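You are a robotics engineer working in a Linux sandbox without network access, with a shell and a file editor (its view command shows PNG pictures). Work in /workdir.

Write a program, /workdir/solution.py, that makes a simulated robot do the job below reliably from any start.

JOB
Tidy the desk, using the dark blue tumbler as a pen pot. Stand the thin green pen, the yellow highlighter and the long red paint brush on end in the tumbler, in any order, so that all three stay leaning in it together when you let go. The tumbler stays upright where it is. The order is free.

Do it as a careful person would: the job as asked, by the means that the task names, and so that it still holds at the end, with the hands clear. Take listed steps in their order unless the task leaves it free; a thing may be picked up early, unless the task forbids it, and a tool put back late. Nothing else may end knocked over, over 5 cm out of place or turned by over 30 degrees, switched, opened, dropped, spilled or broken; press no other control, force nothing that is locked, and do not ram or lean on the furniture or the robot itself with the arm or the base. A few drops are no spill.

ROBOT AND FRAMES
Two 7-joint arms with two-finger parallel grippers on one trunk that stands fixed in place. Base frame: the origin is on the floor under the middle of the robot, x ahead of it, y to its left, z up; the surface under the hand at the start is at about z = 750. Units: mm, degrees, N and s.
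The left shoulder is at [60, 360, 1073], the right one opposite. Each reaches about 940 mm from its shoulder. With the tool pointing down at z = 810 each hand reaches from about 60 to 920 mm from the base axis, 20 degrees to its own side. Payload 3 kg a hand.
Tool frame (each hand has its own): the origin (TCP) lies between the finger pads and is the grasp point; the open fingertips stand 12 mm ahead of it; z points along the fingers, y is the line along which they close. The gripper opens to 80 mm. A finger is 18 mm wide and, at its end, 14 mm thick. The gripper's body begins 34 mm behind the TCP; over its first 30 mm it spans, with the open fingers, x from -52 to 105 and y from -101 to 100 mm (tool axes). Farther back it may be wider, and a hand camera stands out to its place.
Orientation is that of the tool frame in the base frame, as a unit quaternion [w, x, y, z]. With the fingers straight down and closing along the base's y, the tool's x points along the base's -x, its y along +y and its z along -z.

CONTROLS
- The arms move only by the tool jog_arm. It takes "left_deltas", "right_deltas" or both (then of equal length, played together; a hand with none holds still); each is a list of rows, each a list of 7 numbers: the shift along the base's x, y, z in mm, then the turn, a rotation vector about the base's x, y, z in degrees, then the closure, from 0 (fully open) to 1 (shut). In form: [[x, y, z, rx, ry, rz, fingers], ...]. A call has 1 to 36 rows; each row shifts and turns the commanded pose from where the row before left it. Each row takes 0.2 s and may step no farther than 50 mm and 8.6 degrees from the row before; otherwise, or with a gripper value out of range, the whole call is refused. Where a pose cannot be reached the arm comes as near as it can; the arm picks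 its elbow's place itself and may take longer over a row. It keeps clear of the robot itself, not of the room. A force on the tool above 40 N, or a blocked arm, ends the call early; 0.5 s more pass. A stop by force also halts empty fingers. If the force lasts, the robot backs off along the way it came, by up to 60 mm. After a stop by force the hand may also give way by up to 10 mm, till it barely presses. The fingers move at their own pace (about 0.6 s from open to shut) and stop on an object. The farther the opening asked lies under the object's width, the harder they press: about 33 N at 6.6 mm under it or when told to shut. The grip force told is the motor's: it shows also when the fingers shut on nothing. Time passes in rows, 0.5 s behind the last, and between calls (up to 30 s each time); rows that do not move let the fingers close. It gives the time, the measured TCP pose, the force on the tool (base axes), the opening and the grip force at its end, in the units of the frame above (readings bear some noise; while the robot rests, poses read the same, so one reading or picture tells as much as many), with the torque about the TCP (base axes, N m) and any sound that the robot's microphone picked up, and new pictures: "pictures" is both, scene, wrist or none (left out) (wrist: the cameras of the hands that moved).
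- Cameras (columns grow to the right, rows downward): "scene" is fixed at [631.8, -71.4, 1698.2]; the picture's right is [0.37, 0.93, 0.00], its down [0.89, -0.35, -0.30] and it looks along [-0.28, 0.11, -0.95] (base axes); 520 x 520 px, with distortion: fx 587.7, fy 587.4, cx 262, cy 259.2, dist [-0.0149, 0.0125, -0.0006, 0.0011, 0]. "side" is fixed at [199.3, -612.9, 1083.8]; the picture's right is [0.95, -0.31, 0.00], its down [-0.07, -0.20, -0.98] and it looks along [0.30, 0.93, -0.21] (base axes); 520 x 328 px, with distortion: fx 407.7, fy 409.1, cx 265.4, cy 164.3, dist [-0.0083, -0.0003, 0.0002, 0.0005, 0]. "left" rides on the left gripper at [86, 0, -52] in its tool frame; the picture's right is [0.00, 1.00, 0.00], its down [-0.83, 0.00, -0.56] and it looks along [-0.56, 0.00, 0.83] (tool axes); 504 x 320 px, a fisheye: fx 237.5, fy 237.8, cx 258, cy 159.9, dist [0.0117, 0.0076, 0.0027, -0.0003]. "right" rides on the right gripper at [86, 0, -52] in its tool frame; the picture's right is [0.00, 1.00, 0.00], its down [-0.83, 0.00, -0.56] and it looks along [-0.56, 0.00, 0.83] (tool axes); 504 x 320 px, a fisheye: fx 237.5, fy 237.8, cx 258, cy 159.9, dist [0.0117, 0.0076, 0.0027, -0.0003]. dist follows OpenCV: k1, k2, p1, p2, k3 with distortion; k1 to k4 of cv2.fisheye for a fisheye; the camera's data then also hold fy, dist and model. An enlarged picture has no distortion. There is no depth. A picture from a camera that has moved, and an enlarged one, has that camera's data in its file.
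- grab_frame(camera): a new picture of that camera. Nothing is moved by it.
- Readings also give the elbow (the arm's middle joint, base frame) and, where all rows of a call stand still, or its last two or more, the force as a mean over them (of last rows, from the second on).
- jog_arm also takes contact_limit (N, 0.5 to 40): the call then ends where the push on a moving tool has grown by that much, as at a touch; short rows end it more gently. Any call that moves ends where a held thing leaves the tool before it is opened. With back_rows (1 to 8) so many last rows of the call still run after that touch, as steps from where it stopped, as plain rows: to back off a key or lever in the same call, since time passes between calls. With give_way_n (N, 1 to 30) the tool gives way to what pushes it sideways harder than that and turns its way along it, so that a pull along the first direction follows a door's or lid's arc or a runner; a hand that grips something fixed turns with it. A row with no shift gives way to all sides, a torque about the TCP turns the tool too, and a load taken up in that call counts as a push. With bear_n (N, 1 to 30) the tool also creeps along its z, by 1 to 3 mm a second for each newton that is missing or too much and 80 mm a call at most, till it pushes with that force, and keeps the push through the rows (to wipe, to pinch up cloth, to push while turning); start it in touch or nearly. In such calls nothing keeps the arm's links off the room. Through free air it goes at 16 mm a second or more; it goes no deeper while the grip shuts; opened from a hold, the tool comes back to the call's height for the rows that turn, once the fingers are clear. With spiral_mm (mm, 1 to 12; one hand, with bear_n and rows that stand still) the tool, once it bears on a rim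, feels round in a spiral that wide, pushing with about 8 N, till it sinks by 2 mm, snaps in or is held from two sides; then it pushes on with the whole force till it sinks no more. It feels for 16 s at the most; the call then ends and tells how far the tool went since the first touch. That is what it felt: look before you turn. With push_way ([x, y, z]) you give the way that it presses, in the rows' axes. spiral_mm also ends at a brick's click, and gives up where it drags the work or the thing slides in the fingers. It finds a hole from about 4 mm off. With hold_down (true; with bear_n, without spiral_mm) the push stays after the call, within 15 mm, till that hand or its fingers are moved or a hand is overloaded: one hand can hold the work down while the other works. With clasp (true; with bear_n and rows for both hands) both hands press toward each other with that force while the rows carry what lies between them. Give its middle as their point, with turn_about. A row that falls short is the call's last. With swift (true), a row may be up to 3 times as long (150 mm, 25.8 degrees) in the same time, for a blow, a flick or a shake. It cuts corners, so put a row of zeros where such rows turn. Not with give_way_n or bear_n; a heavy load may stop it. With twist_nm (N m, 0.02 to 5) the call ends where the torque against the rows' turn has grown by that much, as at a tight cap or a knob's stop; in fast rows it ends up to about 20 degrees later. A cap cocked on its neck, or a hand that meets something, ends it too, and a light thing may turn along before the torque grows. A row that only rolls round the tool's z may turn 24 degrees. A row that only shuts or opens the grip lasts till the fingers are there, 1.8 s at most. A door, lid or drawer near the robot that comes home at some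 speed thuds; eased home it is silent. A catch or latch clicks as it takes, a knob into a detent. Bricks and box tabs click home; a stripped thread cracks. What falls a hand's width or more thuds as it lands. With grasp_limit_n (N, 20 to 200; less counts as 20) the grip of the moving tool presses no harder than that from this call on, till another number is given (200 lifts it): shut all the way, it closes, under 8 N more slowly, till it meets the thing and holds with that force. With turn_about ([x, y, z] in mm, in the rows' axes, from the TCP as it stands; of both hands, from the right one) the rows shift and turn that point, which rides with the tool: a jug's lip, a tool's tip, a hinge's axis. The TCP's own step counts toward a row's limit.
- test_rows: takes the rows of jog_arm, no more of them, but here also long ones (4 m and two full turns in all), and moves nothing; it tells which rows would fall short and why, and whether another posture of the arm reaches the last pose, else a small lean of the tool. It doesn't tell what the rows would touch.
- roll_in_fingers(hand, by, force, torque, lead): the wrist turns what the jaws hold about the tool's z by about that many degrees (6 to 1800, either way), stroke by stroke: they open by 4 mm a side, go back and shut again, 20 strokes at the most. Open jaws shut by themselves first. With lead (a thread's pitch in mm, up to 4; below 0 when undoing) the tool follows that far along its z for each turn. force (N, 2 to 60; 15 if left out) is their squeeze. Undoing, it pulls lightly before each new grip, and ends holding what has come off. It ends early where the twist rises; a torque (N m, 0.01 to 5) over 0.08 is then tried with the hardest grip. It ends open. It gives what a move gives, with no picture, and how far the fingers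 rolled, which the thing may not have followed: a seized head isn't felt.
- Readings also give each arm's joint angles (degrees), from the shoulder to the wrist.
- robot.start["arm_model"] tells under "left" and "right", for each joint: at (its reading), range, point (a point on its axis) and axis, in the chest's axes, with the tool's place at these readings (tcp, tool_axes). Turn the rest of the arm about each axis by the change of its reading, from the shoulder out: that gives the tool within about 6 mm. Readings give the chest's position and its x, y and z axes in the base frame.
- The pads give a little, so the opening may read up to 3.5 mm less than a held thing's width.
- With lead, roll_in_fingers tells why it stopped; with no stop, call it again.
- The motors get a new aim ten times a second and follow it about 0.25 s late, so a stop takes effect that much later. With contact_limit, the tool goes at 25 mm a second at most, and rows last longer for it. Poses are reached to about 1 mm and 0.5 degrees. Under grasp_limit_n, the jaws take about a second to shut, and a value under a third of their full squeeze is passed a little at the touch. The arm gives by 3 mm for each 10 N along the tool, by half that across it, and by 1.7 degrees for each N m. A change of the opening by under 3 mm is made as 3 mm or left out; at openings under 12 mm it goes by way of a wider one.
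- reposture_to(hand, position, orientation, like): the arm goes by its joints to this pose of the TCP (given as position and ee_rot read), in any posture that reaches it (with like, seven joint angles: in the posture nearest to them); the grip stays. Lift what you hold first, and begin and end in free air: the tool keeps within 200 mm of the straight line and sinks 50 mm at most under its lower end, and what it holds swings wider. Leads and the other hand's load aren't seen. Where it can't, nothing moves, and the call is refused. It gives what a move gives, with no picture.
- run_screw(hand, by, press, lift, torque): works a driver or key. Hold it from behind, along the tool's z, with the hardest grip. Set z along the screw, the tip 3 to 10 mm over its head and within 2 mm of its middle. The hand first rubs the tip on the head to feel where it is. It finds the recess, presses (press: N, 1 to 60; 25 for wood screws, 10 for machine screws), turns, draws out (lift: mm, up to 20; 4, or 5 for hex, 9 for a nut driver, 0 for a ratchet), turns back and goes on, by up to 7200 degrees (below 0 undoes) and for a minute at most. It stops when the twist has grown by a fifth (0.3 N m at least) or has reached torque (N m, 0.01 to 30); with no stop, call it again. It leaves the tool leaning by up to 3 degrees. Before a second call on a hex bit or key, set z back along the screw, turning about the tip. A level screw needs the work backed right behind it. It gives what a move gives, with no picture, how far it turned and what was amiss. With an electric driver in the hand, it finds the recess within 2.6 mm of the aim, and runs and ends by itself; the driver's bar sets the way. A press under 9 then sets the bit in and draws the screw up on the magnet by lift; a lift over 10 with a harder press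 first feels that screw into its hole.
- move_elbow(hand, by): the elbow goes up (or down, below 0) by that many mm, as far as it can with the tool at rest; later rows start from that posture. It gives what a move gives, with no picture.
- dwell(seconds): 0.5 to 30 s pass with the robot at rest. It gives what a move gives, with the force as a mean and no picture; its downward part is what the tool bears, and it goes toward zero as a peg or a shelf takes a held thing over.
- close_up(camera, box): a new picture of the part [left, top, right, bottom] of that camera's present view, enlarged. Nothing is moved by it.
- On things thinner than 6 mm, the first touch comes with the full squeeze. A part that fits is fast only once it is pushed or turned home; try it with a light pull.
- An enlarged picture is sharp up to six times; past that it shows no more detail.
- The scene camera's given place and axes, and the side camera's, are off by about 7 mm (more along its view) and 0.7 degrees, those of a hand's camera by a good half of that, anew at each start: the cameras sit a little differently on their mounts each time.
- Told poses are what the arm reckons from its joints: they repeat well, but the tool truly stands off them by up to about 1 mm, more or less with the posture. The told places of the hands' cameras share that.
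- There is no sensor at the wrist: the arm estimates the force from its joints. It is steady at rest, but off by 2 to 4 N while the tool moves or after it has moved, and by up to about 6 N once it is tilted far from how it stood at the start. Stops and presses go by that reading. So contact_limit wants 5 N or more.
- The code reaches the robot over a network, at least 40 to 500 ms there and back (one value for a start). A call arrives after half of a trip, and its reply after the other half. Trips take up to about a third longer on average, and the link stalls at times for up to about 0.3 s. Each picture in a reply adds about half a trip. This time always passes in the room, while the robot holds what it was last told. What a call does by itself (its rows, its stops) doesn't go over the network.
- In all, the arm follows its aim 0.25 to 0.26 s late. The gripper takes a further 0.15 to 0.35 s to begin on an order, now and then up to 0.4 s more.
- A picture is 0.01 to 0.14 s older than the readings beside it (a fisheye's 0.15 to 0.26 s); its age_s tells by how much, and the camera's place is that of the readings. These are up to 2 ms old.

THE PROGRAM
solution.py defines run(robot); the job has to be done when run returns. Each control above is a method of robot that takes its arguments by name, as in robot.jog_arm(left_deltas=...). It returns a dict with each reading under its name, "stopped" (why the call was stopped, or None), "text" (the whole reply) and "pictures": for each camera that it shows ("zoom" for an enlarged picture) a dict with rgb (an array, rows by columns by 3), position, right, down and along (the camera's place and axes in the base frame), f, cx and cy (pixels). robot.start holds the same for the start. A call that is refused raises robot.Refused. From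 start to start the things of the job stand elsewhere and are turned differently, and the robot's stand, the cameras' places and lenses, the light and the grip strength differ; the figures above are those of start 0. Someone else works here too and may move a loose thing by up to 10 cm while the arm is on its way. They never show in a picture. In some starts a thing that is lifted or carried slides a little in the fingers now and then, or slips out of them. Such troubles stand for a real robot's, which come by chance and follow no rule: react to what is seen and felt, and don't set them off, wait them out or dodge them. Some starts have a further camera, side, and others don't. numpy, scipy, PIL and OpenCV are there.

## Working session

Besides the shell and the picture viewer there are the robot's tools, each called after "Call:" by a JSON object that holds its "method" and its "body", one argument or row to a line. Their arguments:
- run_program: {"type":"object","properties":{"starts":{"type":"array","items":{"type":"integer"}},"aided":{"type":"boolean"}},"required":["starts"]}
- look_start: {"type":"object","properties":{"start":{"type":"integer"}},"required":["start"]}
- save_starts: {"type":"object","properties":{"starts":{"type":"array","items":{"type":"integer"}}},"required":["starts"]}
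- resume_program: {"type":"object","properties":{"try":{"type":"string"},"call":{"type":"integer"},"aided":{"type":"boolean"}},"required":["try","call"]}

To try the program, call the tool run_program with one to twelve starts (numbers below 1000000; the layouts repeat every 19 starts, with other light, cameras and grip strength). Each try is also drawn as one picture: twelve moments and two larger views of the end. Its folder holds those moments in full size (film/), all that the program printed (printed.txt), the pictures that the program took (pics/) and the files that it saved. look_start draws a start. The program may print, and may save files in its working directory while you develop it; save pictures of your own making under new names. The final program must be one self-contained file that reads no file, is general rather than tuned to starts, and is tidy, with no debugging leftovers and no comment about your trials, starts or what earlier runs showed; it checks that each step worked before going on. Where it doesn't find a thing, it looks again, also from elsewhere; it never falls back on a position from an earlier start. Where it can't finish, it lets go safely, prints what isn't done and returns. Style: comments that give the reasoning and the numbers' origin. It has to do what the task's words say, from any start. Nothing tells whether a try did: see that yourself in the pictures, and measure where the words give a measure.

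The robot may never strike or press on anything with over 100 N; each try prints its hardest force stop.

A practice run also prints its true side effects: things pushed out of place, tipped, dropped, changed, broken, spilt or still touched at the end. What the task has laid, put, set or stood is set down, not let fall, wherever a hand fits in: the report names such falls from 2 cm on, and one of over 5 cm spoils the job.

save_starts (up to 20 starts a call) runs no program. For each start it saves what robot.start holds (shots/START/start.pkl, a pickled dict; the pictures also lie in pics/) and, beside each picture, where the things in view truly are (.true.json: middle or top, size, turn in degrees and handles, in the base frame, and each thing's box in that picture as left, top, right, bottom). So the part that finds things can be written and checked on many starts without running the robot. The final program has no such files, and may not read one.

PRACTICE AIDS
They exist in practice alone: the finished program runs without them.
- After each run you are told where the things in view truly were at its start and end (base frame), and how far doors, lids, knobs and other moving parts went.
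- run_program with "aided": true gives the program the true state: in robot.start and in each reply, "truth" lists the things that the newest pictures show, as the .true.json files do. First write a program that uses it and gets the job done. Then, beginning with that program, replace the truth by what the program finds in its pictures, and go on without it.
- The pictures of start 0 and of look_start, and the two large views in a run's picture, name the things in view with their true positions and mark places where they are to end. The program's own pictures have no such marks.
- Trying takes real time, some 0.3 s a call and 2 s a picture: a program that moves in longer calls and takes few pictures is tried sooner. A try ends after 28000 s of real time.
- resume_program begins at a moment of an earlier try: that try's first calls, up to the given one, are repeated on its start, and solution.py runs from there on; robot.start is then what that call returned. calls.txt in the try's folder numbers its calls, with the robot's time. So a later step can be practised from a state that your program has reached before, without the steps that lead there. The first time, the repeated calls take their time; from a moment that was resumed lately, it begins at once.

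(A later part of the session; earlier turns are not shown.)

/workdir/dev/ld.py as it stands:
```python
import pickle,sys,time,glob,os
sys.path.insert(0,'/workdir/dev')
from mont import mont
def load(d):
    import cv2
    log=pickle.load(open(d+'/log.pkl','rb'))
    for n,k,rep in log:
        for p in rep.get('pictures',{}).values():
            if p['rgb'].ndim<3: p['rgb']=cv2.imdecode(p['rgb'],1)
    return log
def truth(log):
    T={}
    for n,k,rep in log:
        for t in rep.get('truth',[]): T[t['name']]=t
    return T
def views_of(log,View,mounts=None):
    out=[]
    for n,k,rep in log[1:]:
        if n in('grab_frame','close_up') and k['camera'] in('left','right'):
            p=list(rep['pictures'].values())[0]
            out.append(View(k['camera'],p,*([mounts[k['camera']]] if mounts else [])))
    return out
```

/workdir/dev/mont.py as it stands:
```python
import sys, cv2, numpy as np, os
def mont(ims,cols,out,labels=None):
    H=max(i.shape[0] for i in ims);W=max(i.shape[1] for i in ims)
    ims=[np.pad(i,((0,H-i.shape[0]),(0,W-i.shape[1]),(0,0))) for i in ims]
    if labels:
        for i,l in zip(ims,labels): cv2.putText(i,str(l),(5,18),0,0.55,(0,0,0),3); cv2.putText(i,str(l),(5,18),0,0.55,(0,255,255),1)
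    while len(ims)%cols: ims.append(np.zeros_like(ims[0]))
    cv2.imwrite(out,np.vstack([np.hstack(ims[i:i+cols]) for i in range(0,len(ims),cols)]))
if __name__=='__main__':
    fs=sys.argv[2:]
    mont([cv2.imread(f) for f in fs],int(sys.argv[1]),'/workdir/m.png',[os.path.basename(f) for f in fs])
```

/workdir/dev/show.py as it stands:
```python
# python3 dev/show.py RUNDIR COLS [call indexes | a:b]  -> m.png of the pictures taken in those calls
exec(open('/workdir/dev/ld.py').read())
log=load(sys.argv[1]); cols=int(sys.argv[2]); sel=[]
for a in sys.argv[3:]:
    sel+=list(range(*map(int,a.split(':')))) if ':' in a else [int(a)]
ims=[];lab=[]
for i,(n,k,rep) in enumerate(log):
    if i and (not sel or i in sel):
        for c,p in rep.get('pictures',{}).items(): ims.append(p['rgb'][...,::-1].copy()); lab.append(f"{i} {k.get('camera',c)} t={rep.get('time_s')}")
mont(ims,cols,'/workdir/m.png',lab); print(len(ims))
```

Call:
{"method": "run_program", "body": {
  "starts": [0,2,3,4,5,6,7,8],
  "aided": true
}}

```text
start 0: the program ran to its end; ended at 220 s after 112 calls; force stops 0; side effects: none; picture: runs/006_start0/film.png
truly, at the start (base frame, mm): pen middle [409.0, -28.0, 755.0], turned -72.0 degrees; travel tumbler middle [638.0, 39.0, 808.0], turned -101.0 degrees; highlighter middle [455.0, 135.0, 758.0], turned -7.0 degrees; paint brush middle [422.0, 180.0, 756.0], turned 0.0 degrees; lower boom arm middle [700.0, -156.0, 1029.0], turned to -0.0 degrees (shut -25.0, open 20.0); microphone middle [700.0, 547.0, 1174.0], turned to -0.0 degrees (shut -35.0, open 35.0); boom swivel middle [700.0, -165.0, 806.0], turned to -0.0 degrees (shut -20.0, open 75.0); upper boom arm middle [698.0, 132.0, 1251.0], turned to -0.0 degrees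 (shut -20.0, open 45.0); knotted sock middle [699.0, -161.0, 780.0]; knotted sock middle [613.0, -177.0, 696.0]; mouse wheel middle [545.0, 466.0, 784.0], turned to 0.0 degrees (shut 0.0, open 360.0); computer mouse middle [515.0, 462.0, 773.0], turned -82.0 degrees; studio speaker middle [938.0, 95.0, 930.0], turned -115.0 degrees
truly, at the end (base frame, mm): pen middle [655.0, 37.0, 821.0], turned 151.0 degrees; travel tumbler middle [644.0, 49.0, 808.0], turned -99.0 degrees; highlighter middle [649.0, 61.0, 815.0], turned 58.0 degrees; paint brush middle [646.0, 30.0, 840.0], turned -59.0 degrees; lower boom arm middle [700.0, -156.0, 1029.0], turned to -0.0 degrees (shut -25.0, open 20.0); computer mouse middle [515.0, 462.0, 773.0], turned -82.0 degrees; microphone middle [700.0, 547.0, 1174.0], turned to -0.0 degrees (shut -35.0, open 35.0); black keyboard mute key middle [500.0, 622.0, 774.0], slid to -0.0 (shut 0.0, open 4.0); black keyboard number pad enter key middle [519.0, 622.0, 774.0], slid to -0.0 (shut 0.0, open 4.0); black keyboard number pad dot key middle [500.0, 641.0, 774.0], slid to -0.0 (shut 0.0, open 4.0); black keyboard calc key middle [538.0, 623.0, 774.0], slid to -0.0 (shut 0.0, open 4.0); black keyboard number pad three key middle [519.0, 641.0, 774.0], slid to -0.0 (shut 0.0, open 4.0); boom swivel middle [700.0, -165.0, 806.0], turned to -0.0 degrees (shut -20.0, open 75.0); black keyboard plus key middle [557.0, 623.0, 774.0], slid to -0.0 (shut 0.0, open 4.0); upper boom arm middle [698.0, 132.0, 1251.0], turned to -0.0 degrees (shut -20.0, open 45.0); black keyboard number pad zero key middle [499.0, 660.0, 774.0], slid to -0.0 (shut 0.0, open 4.0)
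truly, parts that move: lower boom arm turns from -25 (shut) to 20 (open) degrees: -0 at the start, -0 to -0 on the way, -0 at the end; microphone turns from -35 (shut) to 35 (open) degrees: -0 at the start, -0 to -0 on the way, -0 at the end; boom swivel turns from -20 (shut) to 75 (open) degrees: -0 at the start, -0 to -0 on the way, -0 at the end; upper boom arm turns from -20 (shut) to 45 (open) degrees: -0 at the start, -0 to -0 on the way, -0 at the end; mouse wheel turns from 0 (shut) to 360 (open) degrees: 0 at the start, 0 to 0 on the way, 0 at the end; black keyboard mute key slides from 0 (shut) to 4 (open) mm: -0 at the start, -0 to -0 on the way, -0 at the end; black keyboard number pad enter key slides from 0 (shut) to 4 (open) mm: -0 at the start, -0 to -0 on the way, -0 at the end; black keyboard number pad dot key slides from 0 (shut) to 4 (open) mm: -0 at the start, -0 to -0 on the way, -0 at the end
   [16 t=28.9] jog_arm: stopped in row 9 (right hand): the held thing left the tool; the commanded pose is now the measured one
   [16 t=28.9] heard: thud
trouble stopped in row 9 (right hand): the held thing left the tool; the commanded pose is now the measured one
  MOVED call 21 highlighter [455.0, 136.0, 866.0] -7.0 -> [540.0, 121.0, 759.0] 1.0
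  MOVED call 37 travel tumbler [638.0, 39.0, 808.0] -101.0 -> [652.0, 69.0, 815.0] -100.0
  MOVED call 40 travel tumbler [652.0, 69.0, 815.0] -100.0 -> [644.0, 49.0, 808.0] -99.0
highl r 40 t0.3 o14.8 L al-1 ac0 dt2 E al1 ac-8 dt7 I al-3 ac-17 dt7 D al-2 ac-16 dt8 foot [ -5. -10. 758.] True true 754.0 rest f[12. 22.] c[12. 22.] [754.0, 876.0]
pen l 20 t0.2 o10.9 L al0 ac1 dt3 E al2 ac-0 dt-1 I al1 ac-1 dt-1 D al1 ac-0 dt-1 foot [-12.  -0. 754.] True true 753.0 rest f[-7. -1.] c[ 21. -17.] [751.0, 890.0]
paint l 40 t0.0 o13.0 L al1 ac-0 dt2 E al0 ac0 dt1 I al1 ac-1 dt0 D al1 ac0 dt0 foot [-16.   9. 756.] True true 754.0 rest f[-16.  10.] c[  8. -28.] [753.0, 926.0]
cpu 31.4

start 2: the program ran to its end; ended at 184 s after 93 calls; force stops 0; side effects: none; picture: runs/006_start2/film.png
truly, at the start (base frame, mm): pen middle [340.0, 67.0, 755.0], turned 106.0 degrees; travel tumbler middle [512.0, -5.0, 808.0], turned -138.0 degrees; highlighter middle [519.0, 131.0, 758.0], turned -56.0 degrees; paint brush middle [445.0, 253.0, 756.0], turned 9.0 degrees; lower boom arm middle [650.0, -156.0, 1029.0], turned to -0.0 degrees (shut -25.0, open 20.0); microphone middle [650.0, 547.0, 1174.0], turned to -0.0 degrees (shut -35.0, open 35.0); upper boom arm middle [648.0, 132.0, 1251.0], turned to -0.0 degrees (shut -20.0, open 45.0); boom swivel middle [650.0, -165.0, 806.0], turned to -0.0 degrees (shut -20.0, open 75.0); mouse wheel middle [495.0, 466.0, 784.0], turned to 0.0 degrees (shut 0.0, open 360.0); knotted sock middle [649.0, -161.0, 780.0]; computer mouse middle [465.0, 462.0, 773.0], turned -82.0 degrees; studio speaker middle [888.0, 95.0, 930.0], turned -115.0 degrees; black keyboard plus key middle [507.0, 623.0, 774.0], slid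 to -0.0 (shut 0.0, open 4.0); black keyboard calc key middle [488.0, 623.0, 774.0], slid to -0.0 (shut 0.0, open 4.0); black keyboard number pad minus key middle [526.0, 624.0, 774.0], slid to -0.0 (shut 0.0, open 4.0); black keyboard number pad enter key middle [469.0, 622.0, 774.0], slid to -0.0 (shut 0.0, open 4.0)
truly, at the end (base frame, mm): pen middle [516.0, 8.0, 820.0], turned 60.0 degrees; travel tumbler middle [512.0, -5.0, 808.0], turned -138.0 degrees; highlighter middle [519.0, 131.0, 758.0], turned -56.0 degrees; paint brush middle [493.0, -8.0, 840.0], turned 163.0 degrees; lower boom arm middle [650.0, -156.0, 1029.0], turned to -0.0 degrees (shut -25.0, open 20.0); mouse wheel middle [495.0, 466.0, 784.0], turned to 0.0 degrees (shut 0.0, open 360.0); computer mouse middle [465.0, 462.0, 773.0], turned -82.0 degrees; microphone middle [650.0, 547.0, 1174.0], turned to -0.0 degrees (shut -35.0, open 35.0); boom swivel middle [650.0, -165.0, 806.0], turned to -0.0 degrees (shut -20.0, open 75.0); upper boom arm middle [648.0, 132.0, 1251.0], turned to -0.0 degrees (shut -20.0, open 45.0); black keyboard mute key middle [450.0, 622.0, 774.0], slid to -0.0 (shut 0.0, open 4.0); black keyboard number pad enter key middle [469.0, 622.0, 774.0], slid to -0.0 (shut 0.0, open 4.0); black keyboard calc key middle [488.0, 623.0, 774.0], slid to -0.0 (shut 0.0, open 4.0); black keyboard number pad dot key middle [450.0, 641.0, 774.0], slid to -0.0 (shut 0.0, open 4.0); black keyboard plus key middle [507.0, 623.0, 774.0], slid to -0.0 (shut 0.0, open 4.0); black keyboard number pad three key middle [469.0, 641.0, 774.0], slid to -0.0 (shut 0.0, open 4.0)
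truly, parts that move: lower boom arm turns from -25 (shut) to 20 (open) degrees: -0 at the start, -0 to -0 on the way, -0 at the end; microphone turns from -35 (shut) to 35 (open) degrees: -0 at the start, -0 to -0 on the way, -0 at the end; upper boom arm turns from -20 (shut) to 45 (open) degrees: -0 at the start, -0 to -0 on the way, -0 at the end; boom swivel turns from -20 (shut) to 75 (open) degrees: -0 at the start, -0 to -0 on the way, -0 at the end; mouse wheel turns from 0 (shut) to 360 (open) degrees: 0 at the start, 0 to 0 on the way, 0 at the end; black keyboard plus key slides from 0 (shut) to 4 (open) mm: -0 at the start, -0 to -0 on the way, -0 at the end; black keyboard calc key slides from 0 (shut) to 4 (open) mm: -0 at the start, -0 to -0 on the way, -0 at the end; black keyboard number pad minus key slides from 0 (shut) to 4 (open) mm: -0 at the start, -0 to -0 on the way, -0 at the end
no plan
pen r 30 t-0.2 o7.7 L al0 ac0 dt1 E al0 ac0 dt0 I al2 ac-2 dt-0 D al0 ac-0 dt-1 foot [ -6. -11. 754.] True true 753.0 rest f[-5. -8.] c[14. 28.] [752.0, 889.0]
  MOVED call 41 paint brush [445.0, 253.0, 756.0] 9.0 -> [430.0, 235.0, 760.0] 9.0
trouble moved at low
   [59 t=116.2] jog_arm: stopped in row 3 (left hand): the held thing left the tool; the commanded pose is now the measured one
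trouble stopped in row 3 (left hand): the held thing left the tool; the commanded pose is now the measured one
  MOVED call 64 paint brush [430.0, 236.0, 865.0] 9.0 -> [435.0, 237.0, 756.0] 7.0
paint l 30 t-0.1 o10.9 L al0 ac0 dt16 E al0 ac0 dt3 I al0 ac1 dt3 D al0 ac1 dt4 foot [ 16. -10. 755.] True true 754.0 rest f[ 15. -13.] c[-30.   0.] [753.0, 926.0]
cpu 45.5

start 3: the program ran to its end; ended at 159 s after 95 calls; force stops 0; side effects: none; picture: runs/006_start3/film.png
truly, at the start (base frame, mm): pen middle [374.0, -125.0, 755.0], turned 88.0 degrees; travel tumbler middle [471.0, 17.0, 808.0], turned 76.0 degrees; highlighter middle [351.0, 70.0, 758.0], turned -162.0 degrees; paint brush middle [372.0, 130.0, 756.0], turned 0.0 degrees; lower boom arm middle [650.0, -206.0, 1029.0], turned to -0.0 degrees (shut -25.0, open 20.0); upper boom arm middle [648.0, 82.0, 1251.0], turned to -0.0 degrees (shut -20.0, open 45.0); microphone middle [650.0, 497.0, 1174.0], turned to -0.0 degrees (shut -35.0, open 35.0); boom swivel middle [650.0, -215.0, 806.0], turned to -0.0 degrees (shut -20.0, open 75.0); knotted sock middle [649.0, -211.0, 780.0]; mouse wheel middle [495.0, 416.0, 784.0], turned to 0.0 degrees (shut 0.0, open 360.0); computer mouse middle [465.0, 412.0, 773.0], turned -82.0 degrees; leather wallet middle [663.0, 113.0, 757.0]
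truly, at the end (base frame, mm): pen middle [482.0, 13.0, 818.0], turned -74.0 degrees; travel tumbler middle [471.0, 17.0, 808.0], turned 76.0 degrees; highlighter middle [464.0, 10.0, 814.0], turned -126.0 degrees; paint brush middle [464.0, 41.0, 843.0], turned -117.0 degrees; lower boom arm middle [650.0, -206.0, 1029.0], turned to -0.0 degrees (shut -25.0, open 20.0); microphone middle [650.0, 497.0, 1174.0], turned to -0.0 degrees (shut -35.0, open 35.0); computer mouse middle [465.0, 412.0, 773.0], turned -82.0 degrees; black keyboard mute key middle [450.0, 572.0, 774.0], slid to -0.0 (shut 0.0, open 4.0); black keyboard number pad enter key middle [469.0, 572.0, 774.0], slid to -0.0 (shut 0.0, open 4.0); black keyboard calc key middle [488.0, 573.0, 774.0], slid to -0.0 (shut 0.0, open 4.0); black keyboard number pad dot key middle [450.0, 591.0, 774.0], slid to -0.0 (shut 0.0, open 4.0); boom swivel middle [650.0, -215.0, 806.0], turned to -0.0 degrees (shut -20.0, open 75.0); black keyboard number pad three key middle [469.0, 591.0, 774.0], slid to -0.0 (shut 0.0, open 4.0); black keyboard plus key middle [507.0, 573.0, 774.0], slid to -0.0 (shut 0.0, open 4.0); black keyboard number pad six key middle [488.0, 592.0, 774.0], slid to -0.0 (shut 0.0, open 4.0); black keyboard number pad minus key middle [526.0, 574.0, 774.0], slid to -0.0 (shut 0.0, open 4.0)
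truly, parts that move: lower boom arm turns from -25 (shut) to 20 (open) degrees: -0 at the start, -0 to -0 on the way, -0 at the end; upper boom arm turns from -20 (shut) to 45 (open) degrees: -0 at the start, -0 to -0 on the way, -0 at the end; microphone turns from -35 (shut) to 35 (open) degrees: -0 at the start, -0 to -0 on the way, -0 at the end; boom swivel turns from -20 (shut) to 75 (open) degrees: -0 at the start, -0 to -0 on the way, -0 at the end; mouse wheel turns from 0 (shut) to 360 (open) degrees: 0 at the start, 0 to 0 on the way, 0 at the end; black keyboard mute key slides from 0 (shut) to 4 (open) mm: -0 at the start, -0 to -0 on the way, -0 at the end; black keyboard number pad enter key slides from 0 (shut) to 4 (open) mm: -0 at the start, -0 to -0 on the way, -0 at the end; black keyboard calc key slides from 0 (shut) to 4 (open) mm: -0 at the start, -0 to -0 on the way, -0 at the end
highl l 40 t-0.3 o15.9 L al0 ac1 dt1 E al1 ac-0 dt0 I al0 ac-0 dt0 D al0 ac-0 dt0 foot [  7.  11. 756.] True true 754.0 rest f[ 5. 10.] c[-19. -23.] [753.0, 874.0]
pen l 10 t0.3 o8.1 L al0 ac1 dt-0 E al0 ac-1 dt0 I al1 ac0 dt0 D al-1 ac-0 dt0 foot [  1.  23. 754.] True true 753.0 rest f[ 3. 25.] c[ 17. -25.] [752.0, 885.0]
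paint r 40 t0.0 o10.8 L al0 ac0 dt2 E al-1 ac-0 dt0 I al-1 ac-0 dt0 D al-0 ac-1 dt0 foot [-18.   1. 754.] True true 753.0 rest f[-18.   2.] c[-4. 30.] [753.0, 933.0]
cpu 7.0

start 4: the program ran to its end; ended at 103 s after 65 calls; force stops 0; side effects: none; picture: runs/006_start4/film.png
truly, at the start (base frame, mm): pen middle [352.0, -6.0, 755.0], turned -121.0 degrees; travel tumbler middle [523.0, 51.0, 808.0], turned 140.0 degrees; highlighter middle [537.0, -72.0, 758.0], turned 145.0 degrees; paint brush middle [372.0, 130.0, 756.0], turned 0.0 degrees; lower boom arm middle [650.0, -206.0, 1029.0], turned to -0.0 degrees (shut -25.0, open 20.0); microphone middle [650.0, 497.0, 1174.0], turned to -0.0 degrees (shut -35.0, open 35.0); upper boom arm middle [648.0, 82.0, 1251.0], turned to -0.0 degrees (shut -20.0, open 45.0); boom swivel middle [650.0, -215.0, 806.0], turned to -0.0 degrees (shut -20.0, open 75.0); knotted sock middle [649.0, -211.0, 780.0]; mouse wheel middle [495.0, 416.0, 784.0], turned to 0.0 degrees (shut 0.0, open 360.0); computer mouse middle [465.0, 412.0, 773.0], turned -82.0 degrees; studio speaker middle [888.0, 45.0, 930.0], turned -115.0 degrees; knotted sock middle [563.0, -227.0, 696.0]
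truly, at the end (base frame, mm): pen middle [530.0, 29.0, 820.0], turned -24.0 degrees; travel tumbler middle [524.0, 44.0, 808.0], turned 138.0 degrees; highlighter middle [537.0, -72.0, 758.0], turned 145.0 degrees; paint brush middle [512.0, 56.0, 839.0], turned 144.0 degrees; lower boom arm middle [650.0, -206.0, 1029.0], turned to -0.0 degrees (shut -25.0, open 20.0); microphone middle [650.0, 497.0, 1174.0], turned to -0.0 degrees (shut -35.0, open 35.0); mouse wheel middle [495.0, 416.0, 784.0], turned to 0.0 degrees (shut 0.0, open 360.0); computer mouse middle [465.0, 412.0, 773.0], turned -82.0 degrees; black keyboard mute key middle [450.0, 572.0, 774.0], slid to -0.0 (shut 0.0, open 4.0); black keyboard number pad enter key middle [469.0, 572.0, 774.0], slid to -0.0 (shut 0.0, open 4.0); black keyboard calc key middle [488.0, 573.0, 774.0], slid to -0.0 (shut 0.0, open 4.0); black keyboard number pad dot key middle [449.0, 591.0, 774.0], slid to -0.0 (shut 0.0, open 4.0); boom swivel middle [650.0, -215.0, 806.0], turned to -0.0 degrees (shut -20.0, open 75.0); black keyboard number pad three key middle [468.0, 591.0, 774.0], slid to -0.0 (shut 0.0, open 4.0); black keyboard plus key middle [507.0, 573.0, 774.0], slid to -0.0 (shut 0.0, open 4.0); black keyboard number pad six key middle [487.0, 592.0, 774.0], slid to -0.0 (shut 0.0, open 4.0)
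truly, parts that move: lower boom arm turns from -25 (shut) to 20 (open) degrees: -0 at the start, -0 to -0 on the way, -0 at the end; microphone turns from -35 (shut) to 35 (open) degrees: -0 at the start, -0 to -0 on the way, -0 at the end; upper boom arm turns from -20 (shut) to 45 (open) degrees: -0 at the start, -0 to -0 on the way, -0 at the end; boom swivel turns from -20 (shut) to 75 (open) degrees: -0 at the start, -0 to -0 on the way, -0 at the end; mouse wheel turns from 0 (shut) to 360 (open) degrees: 0 at the start, 0 to 0 on the way, 0 at the end; black keyboard mute key slides from 0 (shut) to 4 (open) mm: -0 at the start, -0 to -0 on the way, -0 at the end; black keyboard number pad enter key slides from 0 (shut) to 4 (open) mm: -0 at the start, -0 to -0 on the way, -0 at the end; black keyboard calc key slides from 0 (shut) to 4 (open) mm: -0 at the start, -0 to -0 on the way, -0 at the end
no plan
pen l 20 t0.1 o7.8 L al-0 ac0 dt1 E al0 ac0 dt0 I al0 ac-1 dt-0 D al-0 ac0 dt-0 foot [ -0.  11. 754.] True true 753.0 rest f[-2. 10.] c[-14. -29.] [752.0, 889.0]
  MOVED call 52 travel tumbler [523.0, 51.0, 808.0] 140.0 -> [519.0, 11.0, 814.0] 146.0
  MOVED call 55 travel tumbler [519.0, 11.0, 814.0] 146.0 -> [525.0, 44.0, 808.0] 138.0
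paint l 20 t0.3 o12.6 L al-0 ac-4 dt5 E al-0 ac-4 dt5 I al-5 ac-15 dt-1 D al-3 ac-9 dt7 foot [ 13.  -1. 754.] True true 754.0 rest f[ 2. -4.] c[-14.   7.] [752.0, 926.0]
cpu 9.9

start 5: the program ran to its end; ended at 164 s after 93 calls; force stops 0; side effects: none; picture: runs/006_start5/film.png
truly, at the start (base frame, mm): pen middle [385.0, 187.0, 755.0], turned 6.0 degrees; travel tumbler middle [529.0, 173.0, 808.0], turned 89.0 degrees; highlighter middle [583.0, -25.0, 758.0], turned -157.0 degrees; paint brush middle [440.0, 74.0, 756.0], turned -4.0 degrees; upper boom arm middle [648.0, 82.0, 1251.0], turned to -0.0 degrees (shut -20.0, open 45.0); lower boom arm middle [650.0, -206.0, 1029.0], turned to -0.0 degrees (shut -25.0, open 20.0); microphone middle [650.0, 497.0, 1174.0], turned to -0.0 degrees (shut -35.0, open 35.0); boom swivel middle [650.0, -215.0, 806.0], turned to -0.0 degrees (shut -20.0, open 75.0); computer mouse middle [465.0, 412.0, 773.0], turned -82.0 degrees; knotted sock middle [649.0, -211.0, 780.0]; studio speaker middle [888.0, 45.0, 930.0], turned -115.0 degrees; leather wallet middle [663.0, 114.0, 757.0]; black keyboard mute key middle [450.0, 572.0, 774.0], slid to -0.0 (shut 0.0, open 4.0); black keyboard number pad enter key middle [469.0, 572.0, 774.0], slid to -0.0 (shut 0.0, open 4.0); black keyboard calc key middle [488.0, 573.0, 774.0], slid to -0.0 (shut 0.0, open 4.0)
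truly, at the end (base frame, mm): pen middle [519.0, 180.0, 817.0], turned 13.0 degrees; travel tumbler middle [528.0, 173.0, 808.0], turned 89.0 degrees; highlighter middle [532.0, 164.0, 814.0], turned -66.0 degrees; paint brush middle [515.0, 151.0, 843.0], turned 103.0 degrees; lower boom arm middle [650.0, -206.0, 1029.0], turned to -0.0 degrees (shut -25.0, open 20.0); microphone middle [650.0, 497.0, 1174.0], turned to -0.0 degrees (shut -35.0, open 35.0); computer mouse middle [465.0, 412.0, 773.0], turned -82.0 degrees; black keyboard mute key middle [450.0, 572.0, 774.0], slid to -0.0 (shut 0.0, open 4.0); black keyboard number pad enter key middle [469.0, 572.0, 774.0], slid to -0.0 (shut 0.0, open 4.0); black keyboard calc key middle [488.0, 573.0, 774.0], slid to -0.0 (shut 0.0, open 4.0); black keyboard number pad dot key middle [449.0, 591.0, 774.0], slid to -0.0 (shut 0.0, open 4.0); boom swivel middle [650.0, -215.0, 806.0], turned to -0.0 degrees (shut -20.0, open 75.0); black keyboard number pad three key middle [468.0, 591.0, 774.0], slid to -0.0 (shut 0.0, open 4.0); black keyboard plus key middle [507.0, 573.0, 774.0], slid to -0.0 (shut 0.0, open 4.0); black keyboard number pad six key middle [487.0, 592.0, 774.0], slid to -0.0 (shut 0.0, open 4.0); black keyboard number pad minus key middle [526.0, 574.0, 774.0], slid to -0.0 (shut 0.0, open 4.0)
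truly, parts that move: upper boom arm turns from -20 (shut) to 45 (open) degrees: -0 at the start, -0 to -0 on the way, -0 at the end; lower boom arm turns from -25 (shut) to 20 (open) degrees: -0 at the start, -0 to -0 on the way, -0 at the end; microphone turns from -35 (shut) to 35 (open) degrees: -0 at the start, -0 to -0 on the way, -0 at the end; boom swivel turns from -20 (shut) to 75 (open) degrees: -0 at the start, -0 to -0 on the way, -0 at the end; black keyboard mute key slides from 0 (shut) to 4 (open) mm: -0 at the start, -0 to -0 on the way, -0 at the end; black keyboard number pad enter key slides from 0 (shut) to 4 (open) mm: -0 at the start, -0 to -0 on the way, -0 at the end; black keyboard calc key slides from 0 (shut) to 4 (open) mm: -0 at the start, -0 to -0 on the way, -0 at the end; black keyboard number pad dot key slides from 0 (shut) to 4 (open) mm: -0 at the start, -0 to -0 on the way, -0 at the end
highl l 40 t1.0 o15.9 L al-0 ac1 dt1 E al0 ac0 dt0 I al0 ac1 dt0 D al0 ac1 dt0 foot [ -5.   9. 755.] True true 754.0 rest f[-4.  9.] c[ 12. -26.] [753.0, 875.0]
pen r 40 t-0.9 o10.9 L al-0 ac1 dt-0 E al-1 ac-1 dt4 I al-2 ac-2 dt4 D al-1 ac-2 dt3 foot [ 17.  10. 753.] True true 752.0 rest f[2. 8.] c[-14.   5.] [750.0, 884.0]
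paint r 40 t-0.6 o10.7 L al1 ac0 dt2 E al0 ac-2 dt-0 I al0 ac-3 dt0 D al0 ac-2 dt0 foot [-20.   1. 754.] True true 753.0 rest f[-20.   3.] c[-12. -29.] [753.0, 933.0]
cpu 9.2

start 6: the program ran to its end; ended at 76 s after 54 calls; force stops 0; side effects: none; picture: runs/006_start6/film.png
truly, at the start (base frame, mm): pen middle [343.0, -95.0, 755.0], turned 90.0 degrees; travel tumbler middle [423.0, 30.0, 808.0], turned 27.0 degrees; highlighter middle [559.0, -38.0, 758.0], turned -53.0 degrees; paint brush middle [434.0, 155.0, 756.0], turned -172.0 degrees; lower boom arm middle [650.0, -256.0, 1029.0], turned to -0.0 degrees (shut -25.0, open 20.0); microphone middle [650.0, 447.0, 1174.0], turned to -0.0 degrees (shut -35.0, open 35.0); upper boom arm middle [648.0, 32.0, 1251.0], turned to -0.0 degrees (shut -20.0, open 45.0); mouse wheel middle [495.0, 366.0, 784.0], turned to 0.0 degrees (shut 0.0, open 360.0); boom swivel middle [650.0, -265.0, 806.0], turned to -0.0 degrees (shut -20.0, open 75.0); computer mouse middle [465.0, 362.0, 773.0], turned -82.0 degrees; knotted sock middle [649.0, -261.0, 780.0]; black keyboard plus key middle [507.0, 523.0, 774.0], slid to -0.0 (shut 0.0, open 4.0); black keyboard calc key middle [488.0, 523.0, 774.0], slid to -0.0 (shut 0.0, open 4.0); black keyboard number pad minus key middle [526.0, 524.0, 774.0], slid to -0.0 (shut 0.0, open 4.0); black keyboard number pad enter key middle [469.0, 522.0, 774.0], slid to -0.0 (shut 0.0, open 4.0); black keyboard rec key middle [545.0, 524.0, 774.0], slid to -0.0 (shut 0.0, open 4.0)
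truly, at the end (base frame, mm): pen middle [343.0, -95.0, 755.0], turned 90.0 degrees; travel tumbler middle [423.0, 30.0, 808.0], turned 28.0 degrees; highlighter middle [559.0, -38.0, 758.0], turned -53.0 degrees; paint brush middle [412.0, 44.0, 839.0], turned 135.0 degrees; lower boom arm middle [650.0, -256.0, 1029.0], turned to -0.0 degrees (shut -25.0, open 20.0); microphone middle [650.0, 447.0, 1174.0], turned to -0.0 degrees (shut -35.0, open 35.0); mouse wheel middle [495.0, 366.0, 784.0], turned to 0.0 degrees (shut 0.0, open 360.0); computer mouse middle [465.0, 362.0, 773.0], turned -82.0 degrees; black keyboard mute key middle [450.0, 522.0, 774.0], slid to -0.0 (shut 0.0, open 4.0); black keyboard number pad enter key middle [469.0, 522.0, 774.0], slid to -0.0 (shut 0.0, open 4.0); black keyboard number pad dot key middle [450.0, 541.0, 774.0], slid to -0.0 (shut 0.0, open 4.0); black keyboard calc key middle [488.0, 523.0, 774.0], slid to -0.0 (shut 0.0, open 4.0); black keyboard number pad three key middle [469.0, 541.0, 774.0], slid to -0.0 (shut 0.0, open 4.0); black keyboard plus key middle [507.0, 523.0, 774.0], slid to -0.0 (shut 0.0, open 4.0); black keyboard number pad six key middle [488.0, 542.0, 774.0], slid to -0.0 (shut 0.0, open 4.0); black keyboard number pad zero key middle [449.0, 560.0, 774.0], slid to -0.0 (shut 0.0, open 4.0)
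truly, parts that move: lower boom arm turns from -25 (shut) to 20 (open) degrees: -0 at the start, -0 to -0 on the way, -0 at the end; microphone turns from -35 (shut) to 35 (open) degrees: -0 at the start, -0 to -0 on the way, -0 at the end; upper boom arm turns from -20 (shut) to 45 (open) degrees: -0 at the start, -0 to -0 on the way, -0 at the end; mouse wheel turns from 0 (shut) to 360 (open) degrees: 0 at the start, 0 to 0 on the way, 0 at the end; boom swivel turns from -20 (shut) to 75 (open) degrees: -0 at the start, -0 to -0 on the way, -0 at the end; black keyboard plus key slides from 0 (shut) to 4 (open) mm: -0 at the start, -0 to -0 on the way, -0 at the end; black keyboard calc key slides from 0 (shut) to 4 (open) mm: -0 at the start, -0 to -0 on the way, -0 at the end; black keyboard number pad minus key slides from 0 (shut) to 4 (open) mm: -0 at the start, -0 to -0 on the way, -0 at the end
no plan
no plan
   [20 t=27.6] jog_arm: stopped in row 5 (left hand): the held thing left the tool; the commanded pose is now the measured one
   [20 t=27.6] heard: thud
trouble stopped in row 5 (left hand): the held thing left the tool; the commanded pose is now the measured one
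  MOVED call 25 paint brush [433.0, 156.0, 864.0] -172.0 -> [431.0, 157.0, 756.0] -173.0
paint l 40 t0.1 o13.0 L al-0 ac-3 dt3 E al0 ac-3 dt-2 I al0 ac-2 dt-3 D al-0 ac-2 dt-3 foot [ -3.  -7. 754.] True true 754.0 rest f[ 15. -12.] c[-20.  23.] [753.0, 925.0]
cpu 4.7

start 7: the program ran to its end; ended at 207 s after 120 calls; force stops 0; side effects: none; picture: runs/006_start7/film.png
truly, at the start (base frame, mm): pen middle [492.0, 89.0, 755.0], turned -9.0 degrees; travel tumbler middle [547.0, 234.0, 808.0], turned -85.0 degrees; highlighter middle [491.0, -68.0, 758.0], turned 4.0 degrees; paint brush middle [372.0, 180.0, 756.0], turned 0.0 degrees; lower boom arm middle [650.0, -156.0, 1029.0], turned to -0.0 degrees (shut -25.0, open 20.0); microphone middle [650.0, 547.0, 1174.0], turned to -0.0 degrees (shut -35.0, open 35.0); upper boom arm middle [648.0, 132.0, 1251.0], turned to -0.0 degrees (shut -20.0, open 45.0); boom swivel middle [650.0, -165.0, 806.0], turned to -0.0 degrees (shut -20.0, open 75.0); knotted sock middle [649.0, -161.0, 780.0]; mouse wheel middle [495.0, 466.0, 784.0], turned to 0.0 degrees (shut 0.0, open 360.0); computer mouse middle [465.0, 462.0, 773.0], turned -82.0 degrees; studio speaker middle [888.0, 95.0, 930.0], turned -115.0 degrees
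truly, at the end (base frame, mm): pen middle [542.0, 253.0, 822.0], turned -25.0 degrees; travel tumbler middle [547.0, 234.0, 808.0], turned -85.0 degrees; highlighter middle [552.0, 226.0, 814.0], turned 121.0 degrees; paint brush middle [526.0, 228.0, 845.0], turned 151.0 degrees; lower boom arm middle [650.0, -156.0, 1029.0], turned to -0.0 degrees (shut -25.0, open 20.0); mouse wheel middle [495.0, 466.0, 784.0], turned to 0.0 degrees (shut 0.0, open 360.0); computer mouse middle [465.0, 462.0, 773.0], turned -82.0 degrees; microphone middle [650.0, 547.0, 1174.0], turned to -0.0 degrees (shut -35.0, open 35.0); boom swivel middle [650.0, -165.0, 806.0], turned to -0.0 degrees (shut -20.0, open 75.0); upper boom arm middle [648.0, 132.0, 1251.0], turned to -0.0 degrees (shut -20.0, open 45.0); black keyboard mute key middle [450.0, 622.0, 774.0], slid to -0.0 (shut 0.0, open 4.0); black keyboard number pad enter key middle [469.0, 622.0, 774.0], slid to -0.0 (shut 0.0, open 4.0); black keyboard calc key middle [488.0, 623.0, 774.0], slid to -0.0 (shut 0.0, open 4.0); black keyboard number pad dot key middle [450.0, 641.0, 774.0], slid to -0.0 (shut 0.0, open 4.0); black keyboard plus key middle [507.0, 623.0, 774.0], slid to -0.0 (shut 0.0, open 4.0); black keyboard number pad three key middle [469.0, 641.0, 774.0], slid to -0.0 (shut 0.0, open 4.0)
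truly, parts that move: lower boom arm turns from -25 (shut) to 20 (open) degrees: -0 at the start, -0 to -0 on the way, -0 at the end; microphone turns from -35 (shut) to 35 (open) degrees: -0 at the start, -0 to -0 on the way, -0 at the end; upper boom arm turns from -20 (shut) to 45 (open) degrees: -0 at the start, -0 to -0 on the way, -0 at the end; boom swivel turns from -20 (shut) to 75 (open) degrees: -0 at the start, -0 to -0 on the way, -0 at the end; mouse wheel turns from 0 (shut) to 360 (open) degrees: 0 at the start, 0 to 0 on the way, 0 at the end; black keyboard mute key slides from 0 (shut) to 4 (open) mm: -0 at the start, -0 to -0 on the way, -0 at the end; black keyboard number pad enter key slides from 0 (shut) to 4 (open) mm: -0 at the start, -0 to -0 on the way, -0 at the end; black keyboard calc key slides from 0 (shut) to 4 (open) mm: -0 at the start, -0 to -0 on the way, -0 at the end
  MOVED call 10 highlighter [491.0, -68.0, 758.0] 4.0 -> [467.0, 28.0, 759.0] 12.0
trouble moved at low
highl l 40 t0.1 o14.8 L al-1 ac1 dt2 E al-1 ac-0 dt1 I al-1 ac0 dt-0 D al-2 ac-0 dt1 foot [ -7.  11. 754.] True true 753.0 rest f[-5. 10.] c[ 15. -25.] [753.0, 874.0]
   [55 t=97.2] jog_arm: stopped in row 4 (right hand): the held thing left the tool; the commanded pose is now the measured one
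trouble stopped in row 4 (right hand): the held thing left the tool; the commanded pose is now the measured one
pen r 40 t0.5 o11.0 L al1 ac1 dt53 E al1 ac2 dt7 I al1 ac1 dt9 D al2 ac1 dt8 foot [ 17.  13. 756.] True true 753.0 rest f[-4. 18.] c[-6. 19.] [753.0, 892.0]
paint l 20 t0.2 o10.6 L al-1 ac0 dt3 E al-0 ac1 dt2 I al0 ac-0 dt1 D al-1 ac-0 dt2 foot [ -7. -17. 754.] True true 753.0 rest f[-22.  -5.] c[-22.  -5.] [754.0, 937.0]
cpu 33.7

start 8: the program ran to its end; ended at 209 s after 119 calls; force stops 0; side effects: none; picture: runs/006_start8/film.png
truly, at the start (base frame, mm): pen middle [404.0, -22.0, 755.0], turned 115.0 degrees; travel tumbler middle [656.0, -53.0, 808.0], turned -112.0 degrees; highlighter middle [530.0, -97.0, 758.0], turned 124.0 degrees; paint brush middle [422.0, 80.0, 756.0], turned 0.0 degrees; lower boom arm middle [700.0, -256.0, 1029.0], turned to -0.0 degrees (shut -25.0, open 20.0); upper boom arm middle [698.0, 32.0, 1251.0], turned to -0.0 degrees (shut -20.0, open 45.0); boom swivel middle [700.0, -265.0, 806.0], turned to -0.0 degrees (shut -20.0, open 75.0); knotted sock middle [699.0, -261.0, 780.0]; microphone middle [700.0, 447.0, 1174.0], turned to -0.0 degrees (shut -35.0, open 35.0); knotted sock middle [613.0, -277.0, 696.0]; mouse wheel middle [545.0, 366.0, 784.0], turned to 0.0 degrees (shut 0.0, open 360.0); computer mouse middle [515.0, 362.0, 773.0], turned -82.0 degrees
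truly, at the end (base frame, mm): pen middle [671.0, -52.0, 819.0], turned -110.0 degrees; travel tumbler middle [656.0, -53.0, 808.0], turned -112.0 degrees; highlighter middle [661.0, -43.0, 814.0], turned 69.0 degrees; paint brush middle [669.0, -68.0, 840.0], turned -17.0 degrees; lower boom arm middle [700.0, -256.0, 1029.0], turned to -0.0 degrees (shut -25.0, open 20.0); mouse wheel middle [545.0, 366.0, 784.0], turned to 0.0 degrees (shut 0.0, open 360.0); computer mouse middle [515.0, 362.0, 773.0], turned -82.0 degrees; microphone middle [700.0, 447.0, 1174.0], turned to -0.0 degrees (shut -35.0, open 35.0); black keyboard mute key middle [500.0, 522.0, 774.0], slid to -0.0 (shut 0.0, open 4.0); black keyboard number pad enter key middle [519.0, 522.0, 774.0], slid to -0.0 (shut 0.0, open 4.0); black keyboard number pad dot key middle [499.0, 541.0, 774.0], slid to -0.0 (shut 0.0, open 4.0); black keyboard calc key middle [538.0, 523.0, 774.0], slid to -0.0 (shut 0.0, open 4.0); black keyboard number pad three key middle [518.0, 541.0, 774.0], slid to -0.0 (shut 0.0, open 4.0); black keyboard number pad zero key middle [499.0, 560.0, 774.0], slid to -0.0 (shut 0.0, open 4.0); black keyboard number pad six key middle [537.0, 542.0, 774.0], slid to -0.0 (shut 0.0, open 4.0); black keyboard plus key middle [557.0, 523.0, 774.0], slid to -0.0 (shut 0.0, open 4.0)
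truly, parts that move: lower boom arm turns from -25 (shut) to 20 (open) degrees: -0 at the start, -0 to -0 on the way, -0 at the end; upper boom arm turns from -20 (shut) to 45 (open) degrees: -0 at the start, -0 to -0 on the way, -0 at the end; boom swivel turns from -20 (shut) to 75 (open) degrees: -0 at the start, -0 to -0 on the way, -0 at the end; microphone turns from -35 (shut) to 35 (open) degrees: -0 at the start, -0 to -0 on the way, -0 at the end; mouse wheel turns from 0 (shut) to 360 (open) degrees: 0 at the start, 0 to 0 on the way, 0 at the end; black keyboard mute key slides from 0 (shut) to 4 (open) mm: -0 at the start, -0 to -0 on the way, -0 at the end; black keyboard number pad enter key slides from 0 (shut) to 4 (open) mm: -0 at the start, -0 to -0 on the way, -0 at the end; black keyboard number pad dot key slides from 0 (shut) to 4 (open) mm: -0 at the start, -0 to -0 on the way, -0 at the end
  MOVED call 10 highlighter [530.0, -97.0, 758.0] 124.0 -> [574.0, -128.0, 759.0] 124.0
trouble moved at low
highl r 40 t0.3 o16.0 L al-1 ac0 dt-0 E al0 ac0 dt-0 I al1 ac-0 dt0 D al1 ac-0 dt-0 foot [ -6.  -8. 756.] True true 754.0 rest f[-7. -7.] c[12. 26.] [753.0, 874.0]
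pen r 40 t0.3 o11.3 L al0 ac-1 dt-0 E al-1 ac-0 dt1 I al-1 ac1 dt1 D al-1 ac-0 dt1 foot [  9. -15. 753.] True true 753.0 rest f[  6. -24.] c[21. 21.] [751.0, 886.0]
   [85 t=153.4] jog_arm: stopped in row 4 (left hand): the held thing left the tool; the commanded pose is now the measured one
trouble stopped in row 4 (left hand): the held thing left the tool; the commanded pose is now the measured one
  MOVED call 90 paint brush [422.0, 80.0, 756.0] 0.0 -> [447.0, 64.0, 756.0] 2.0
paint l 40 t0.3 o11.0 L al-1 ac1 dt9 E al0 ac1 dt2 I al-0 ac1 dt2 D al-0 ac-0 dt2 foot [-23.   0. 755.] True true 753.0 rest f[-18.  -5.] c[ 23. -18.] [753.0, 927.0]
cpu 19.5
```

```bash
cd /workdir && python3 dev/show.py runs/006_start0 3 32:47 && cp m.png m1.png && python3 dev/show.py runs/006_start4 3 47:62 && python3 dev/mont.py 1 m1.png m.png
```

```text
7
7
```

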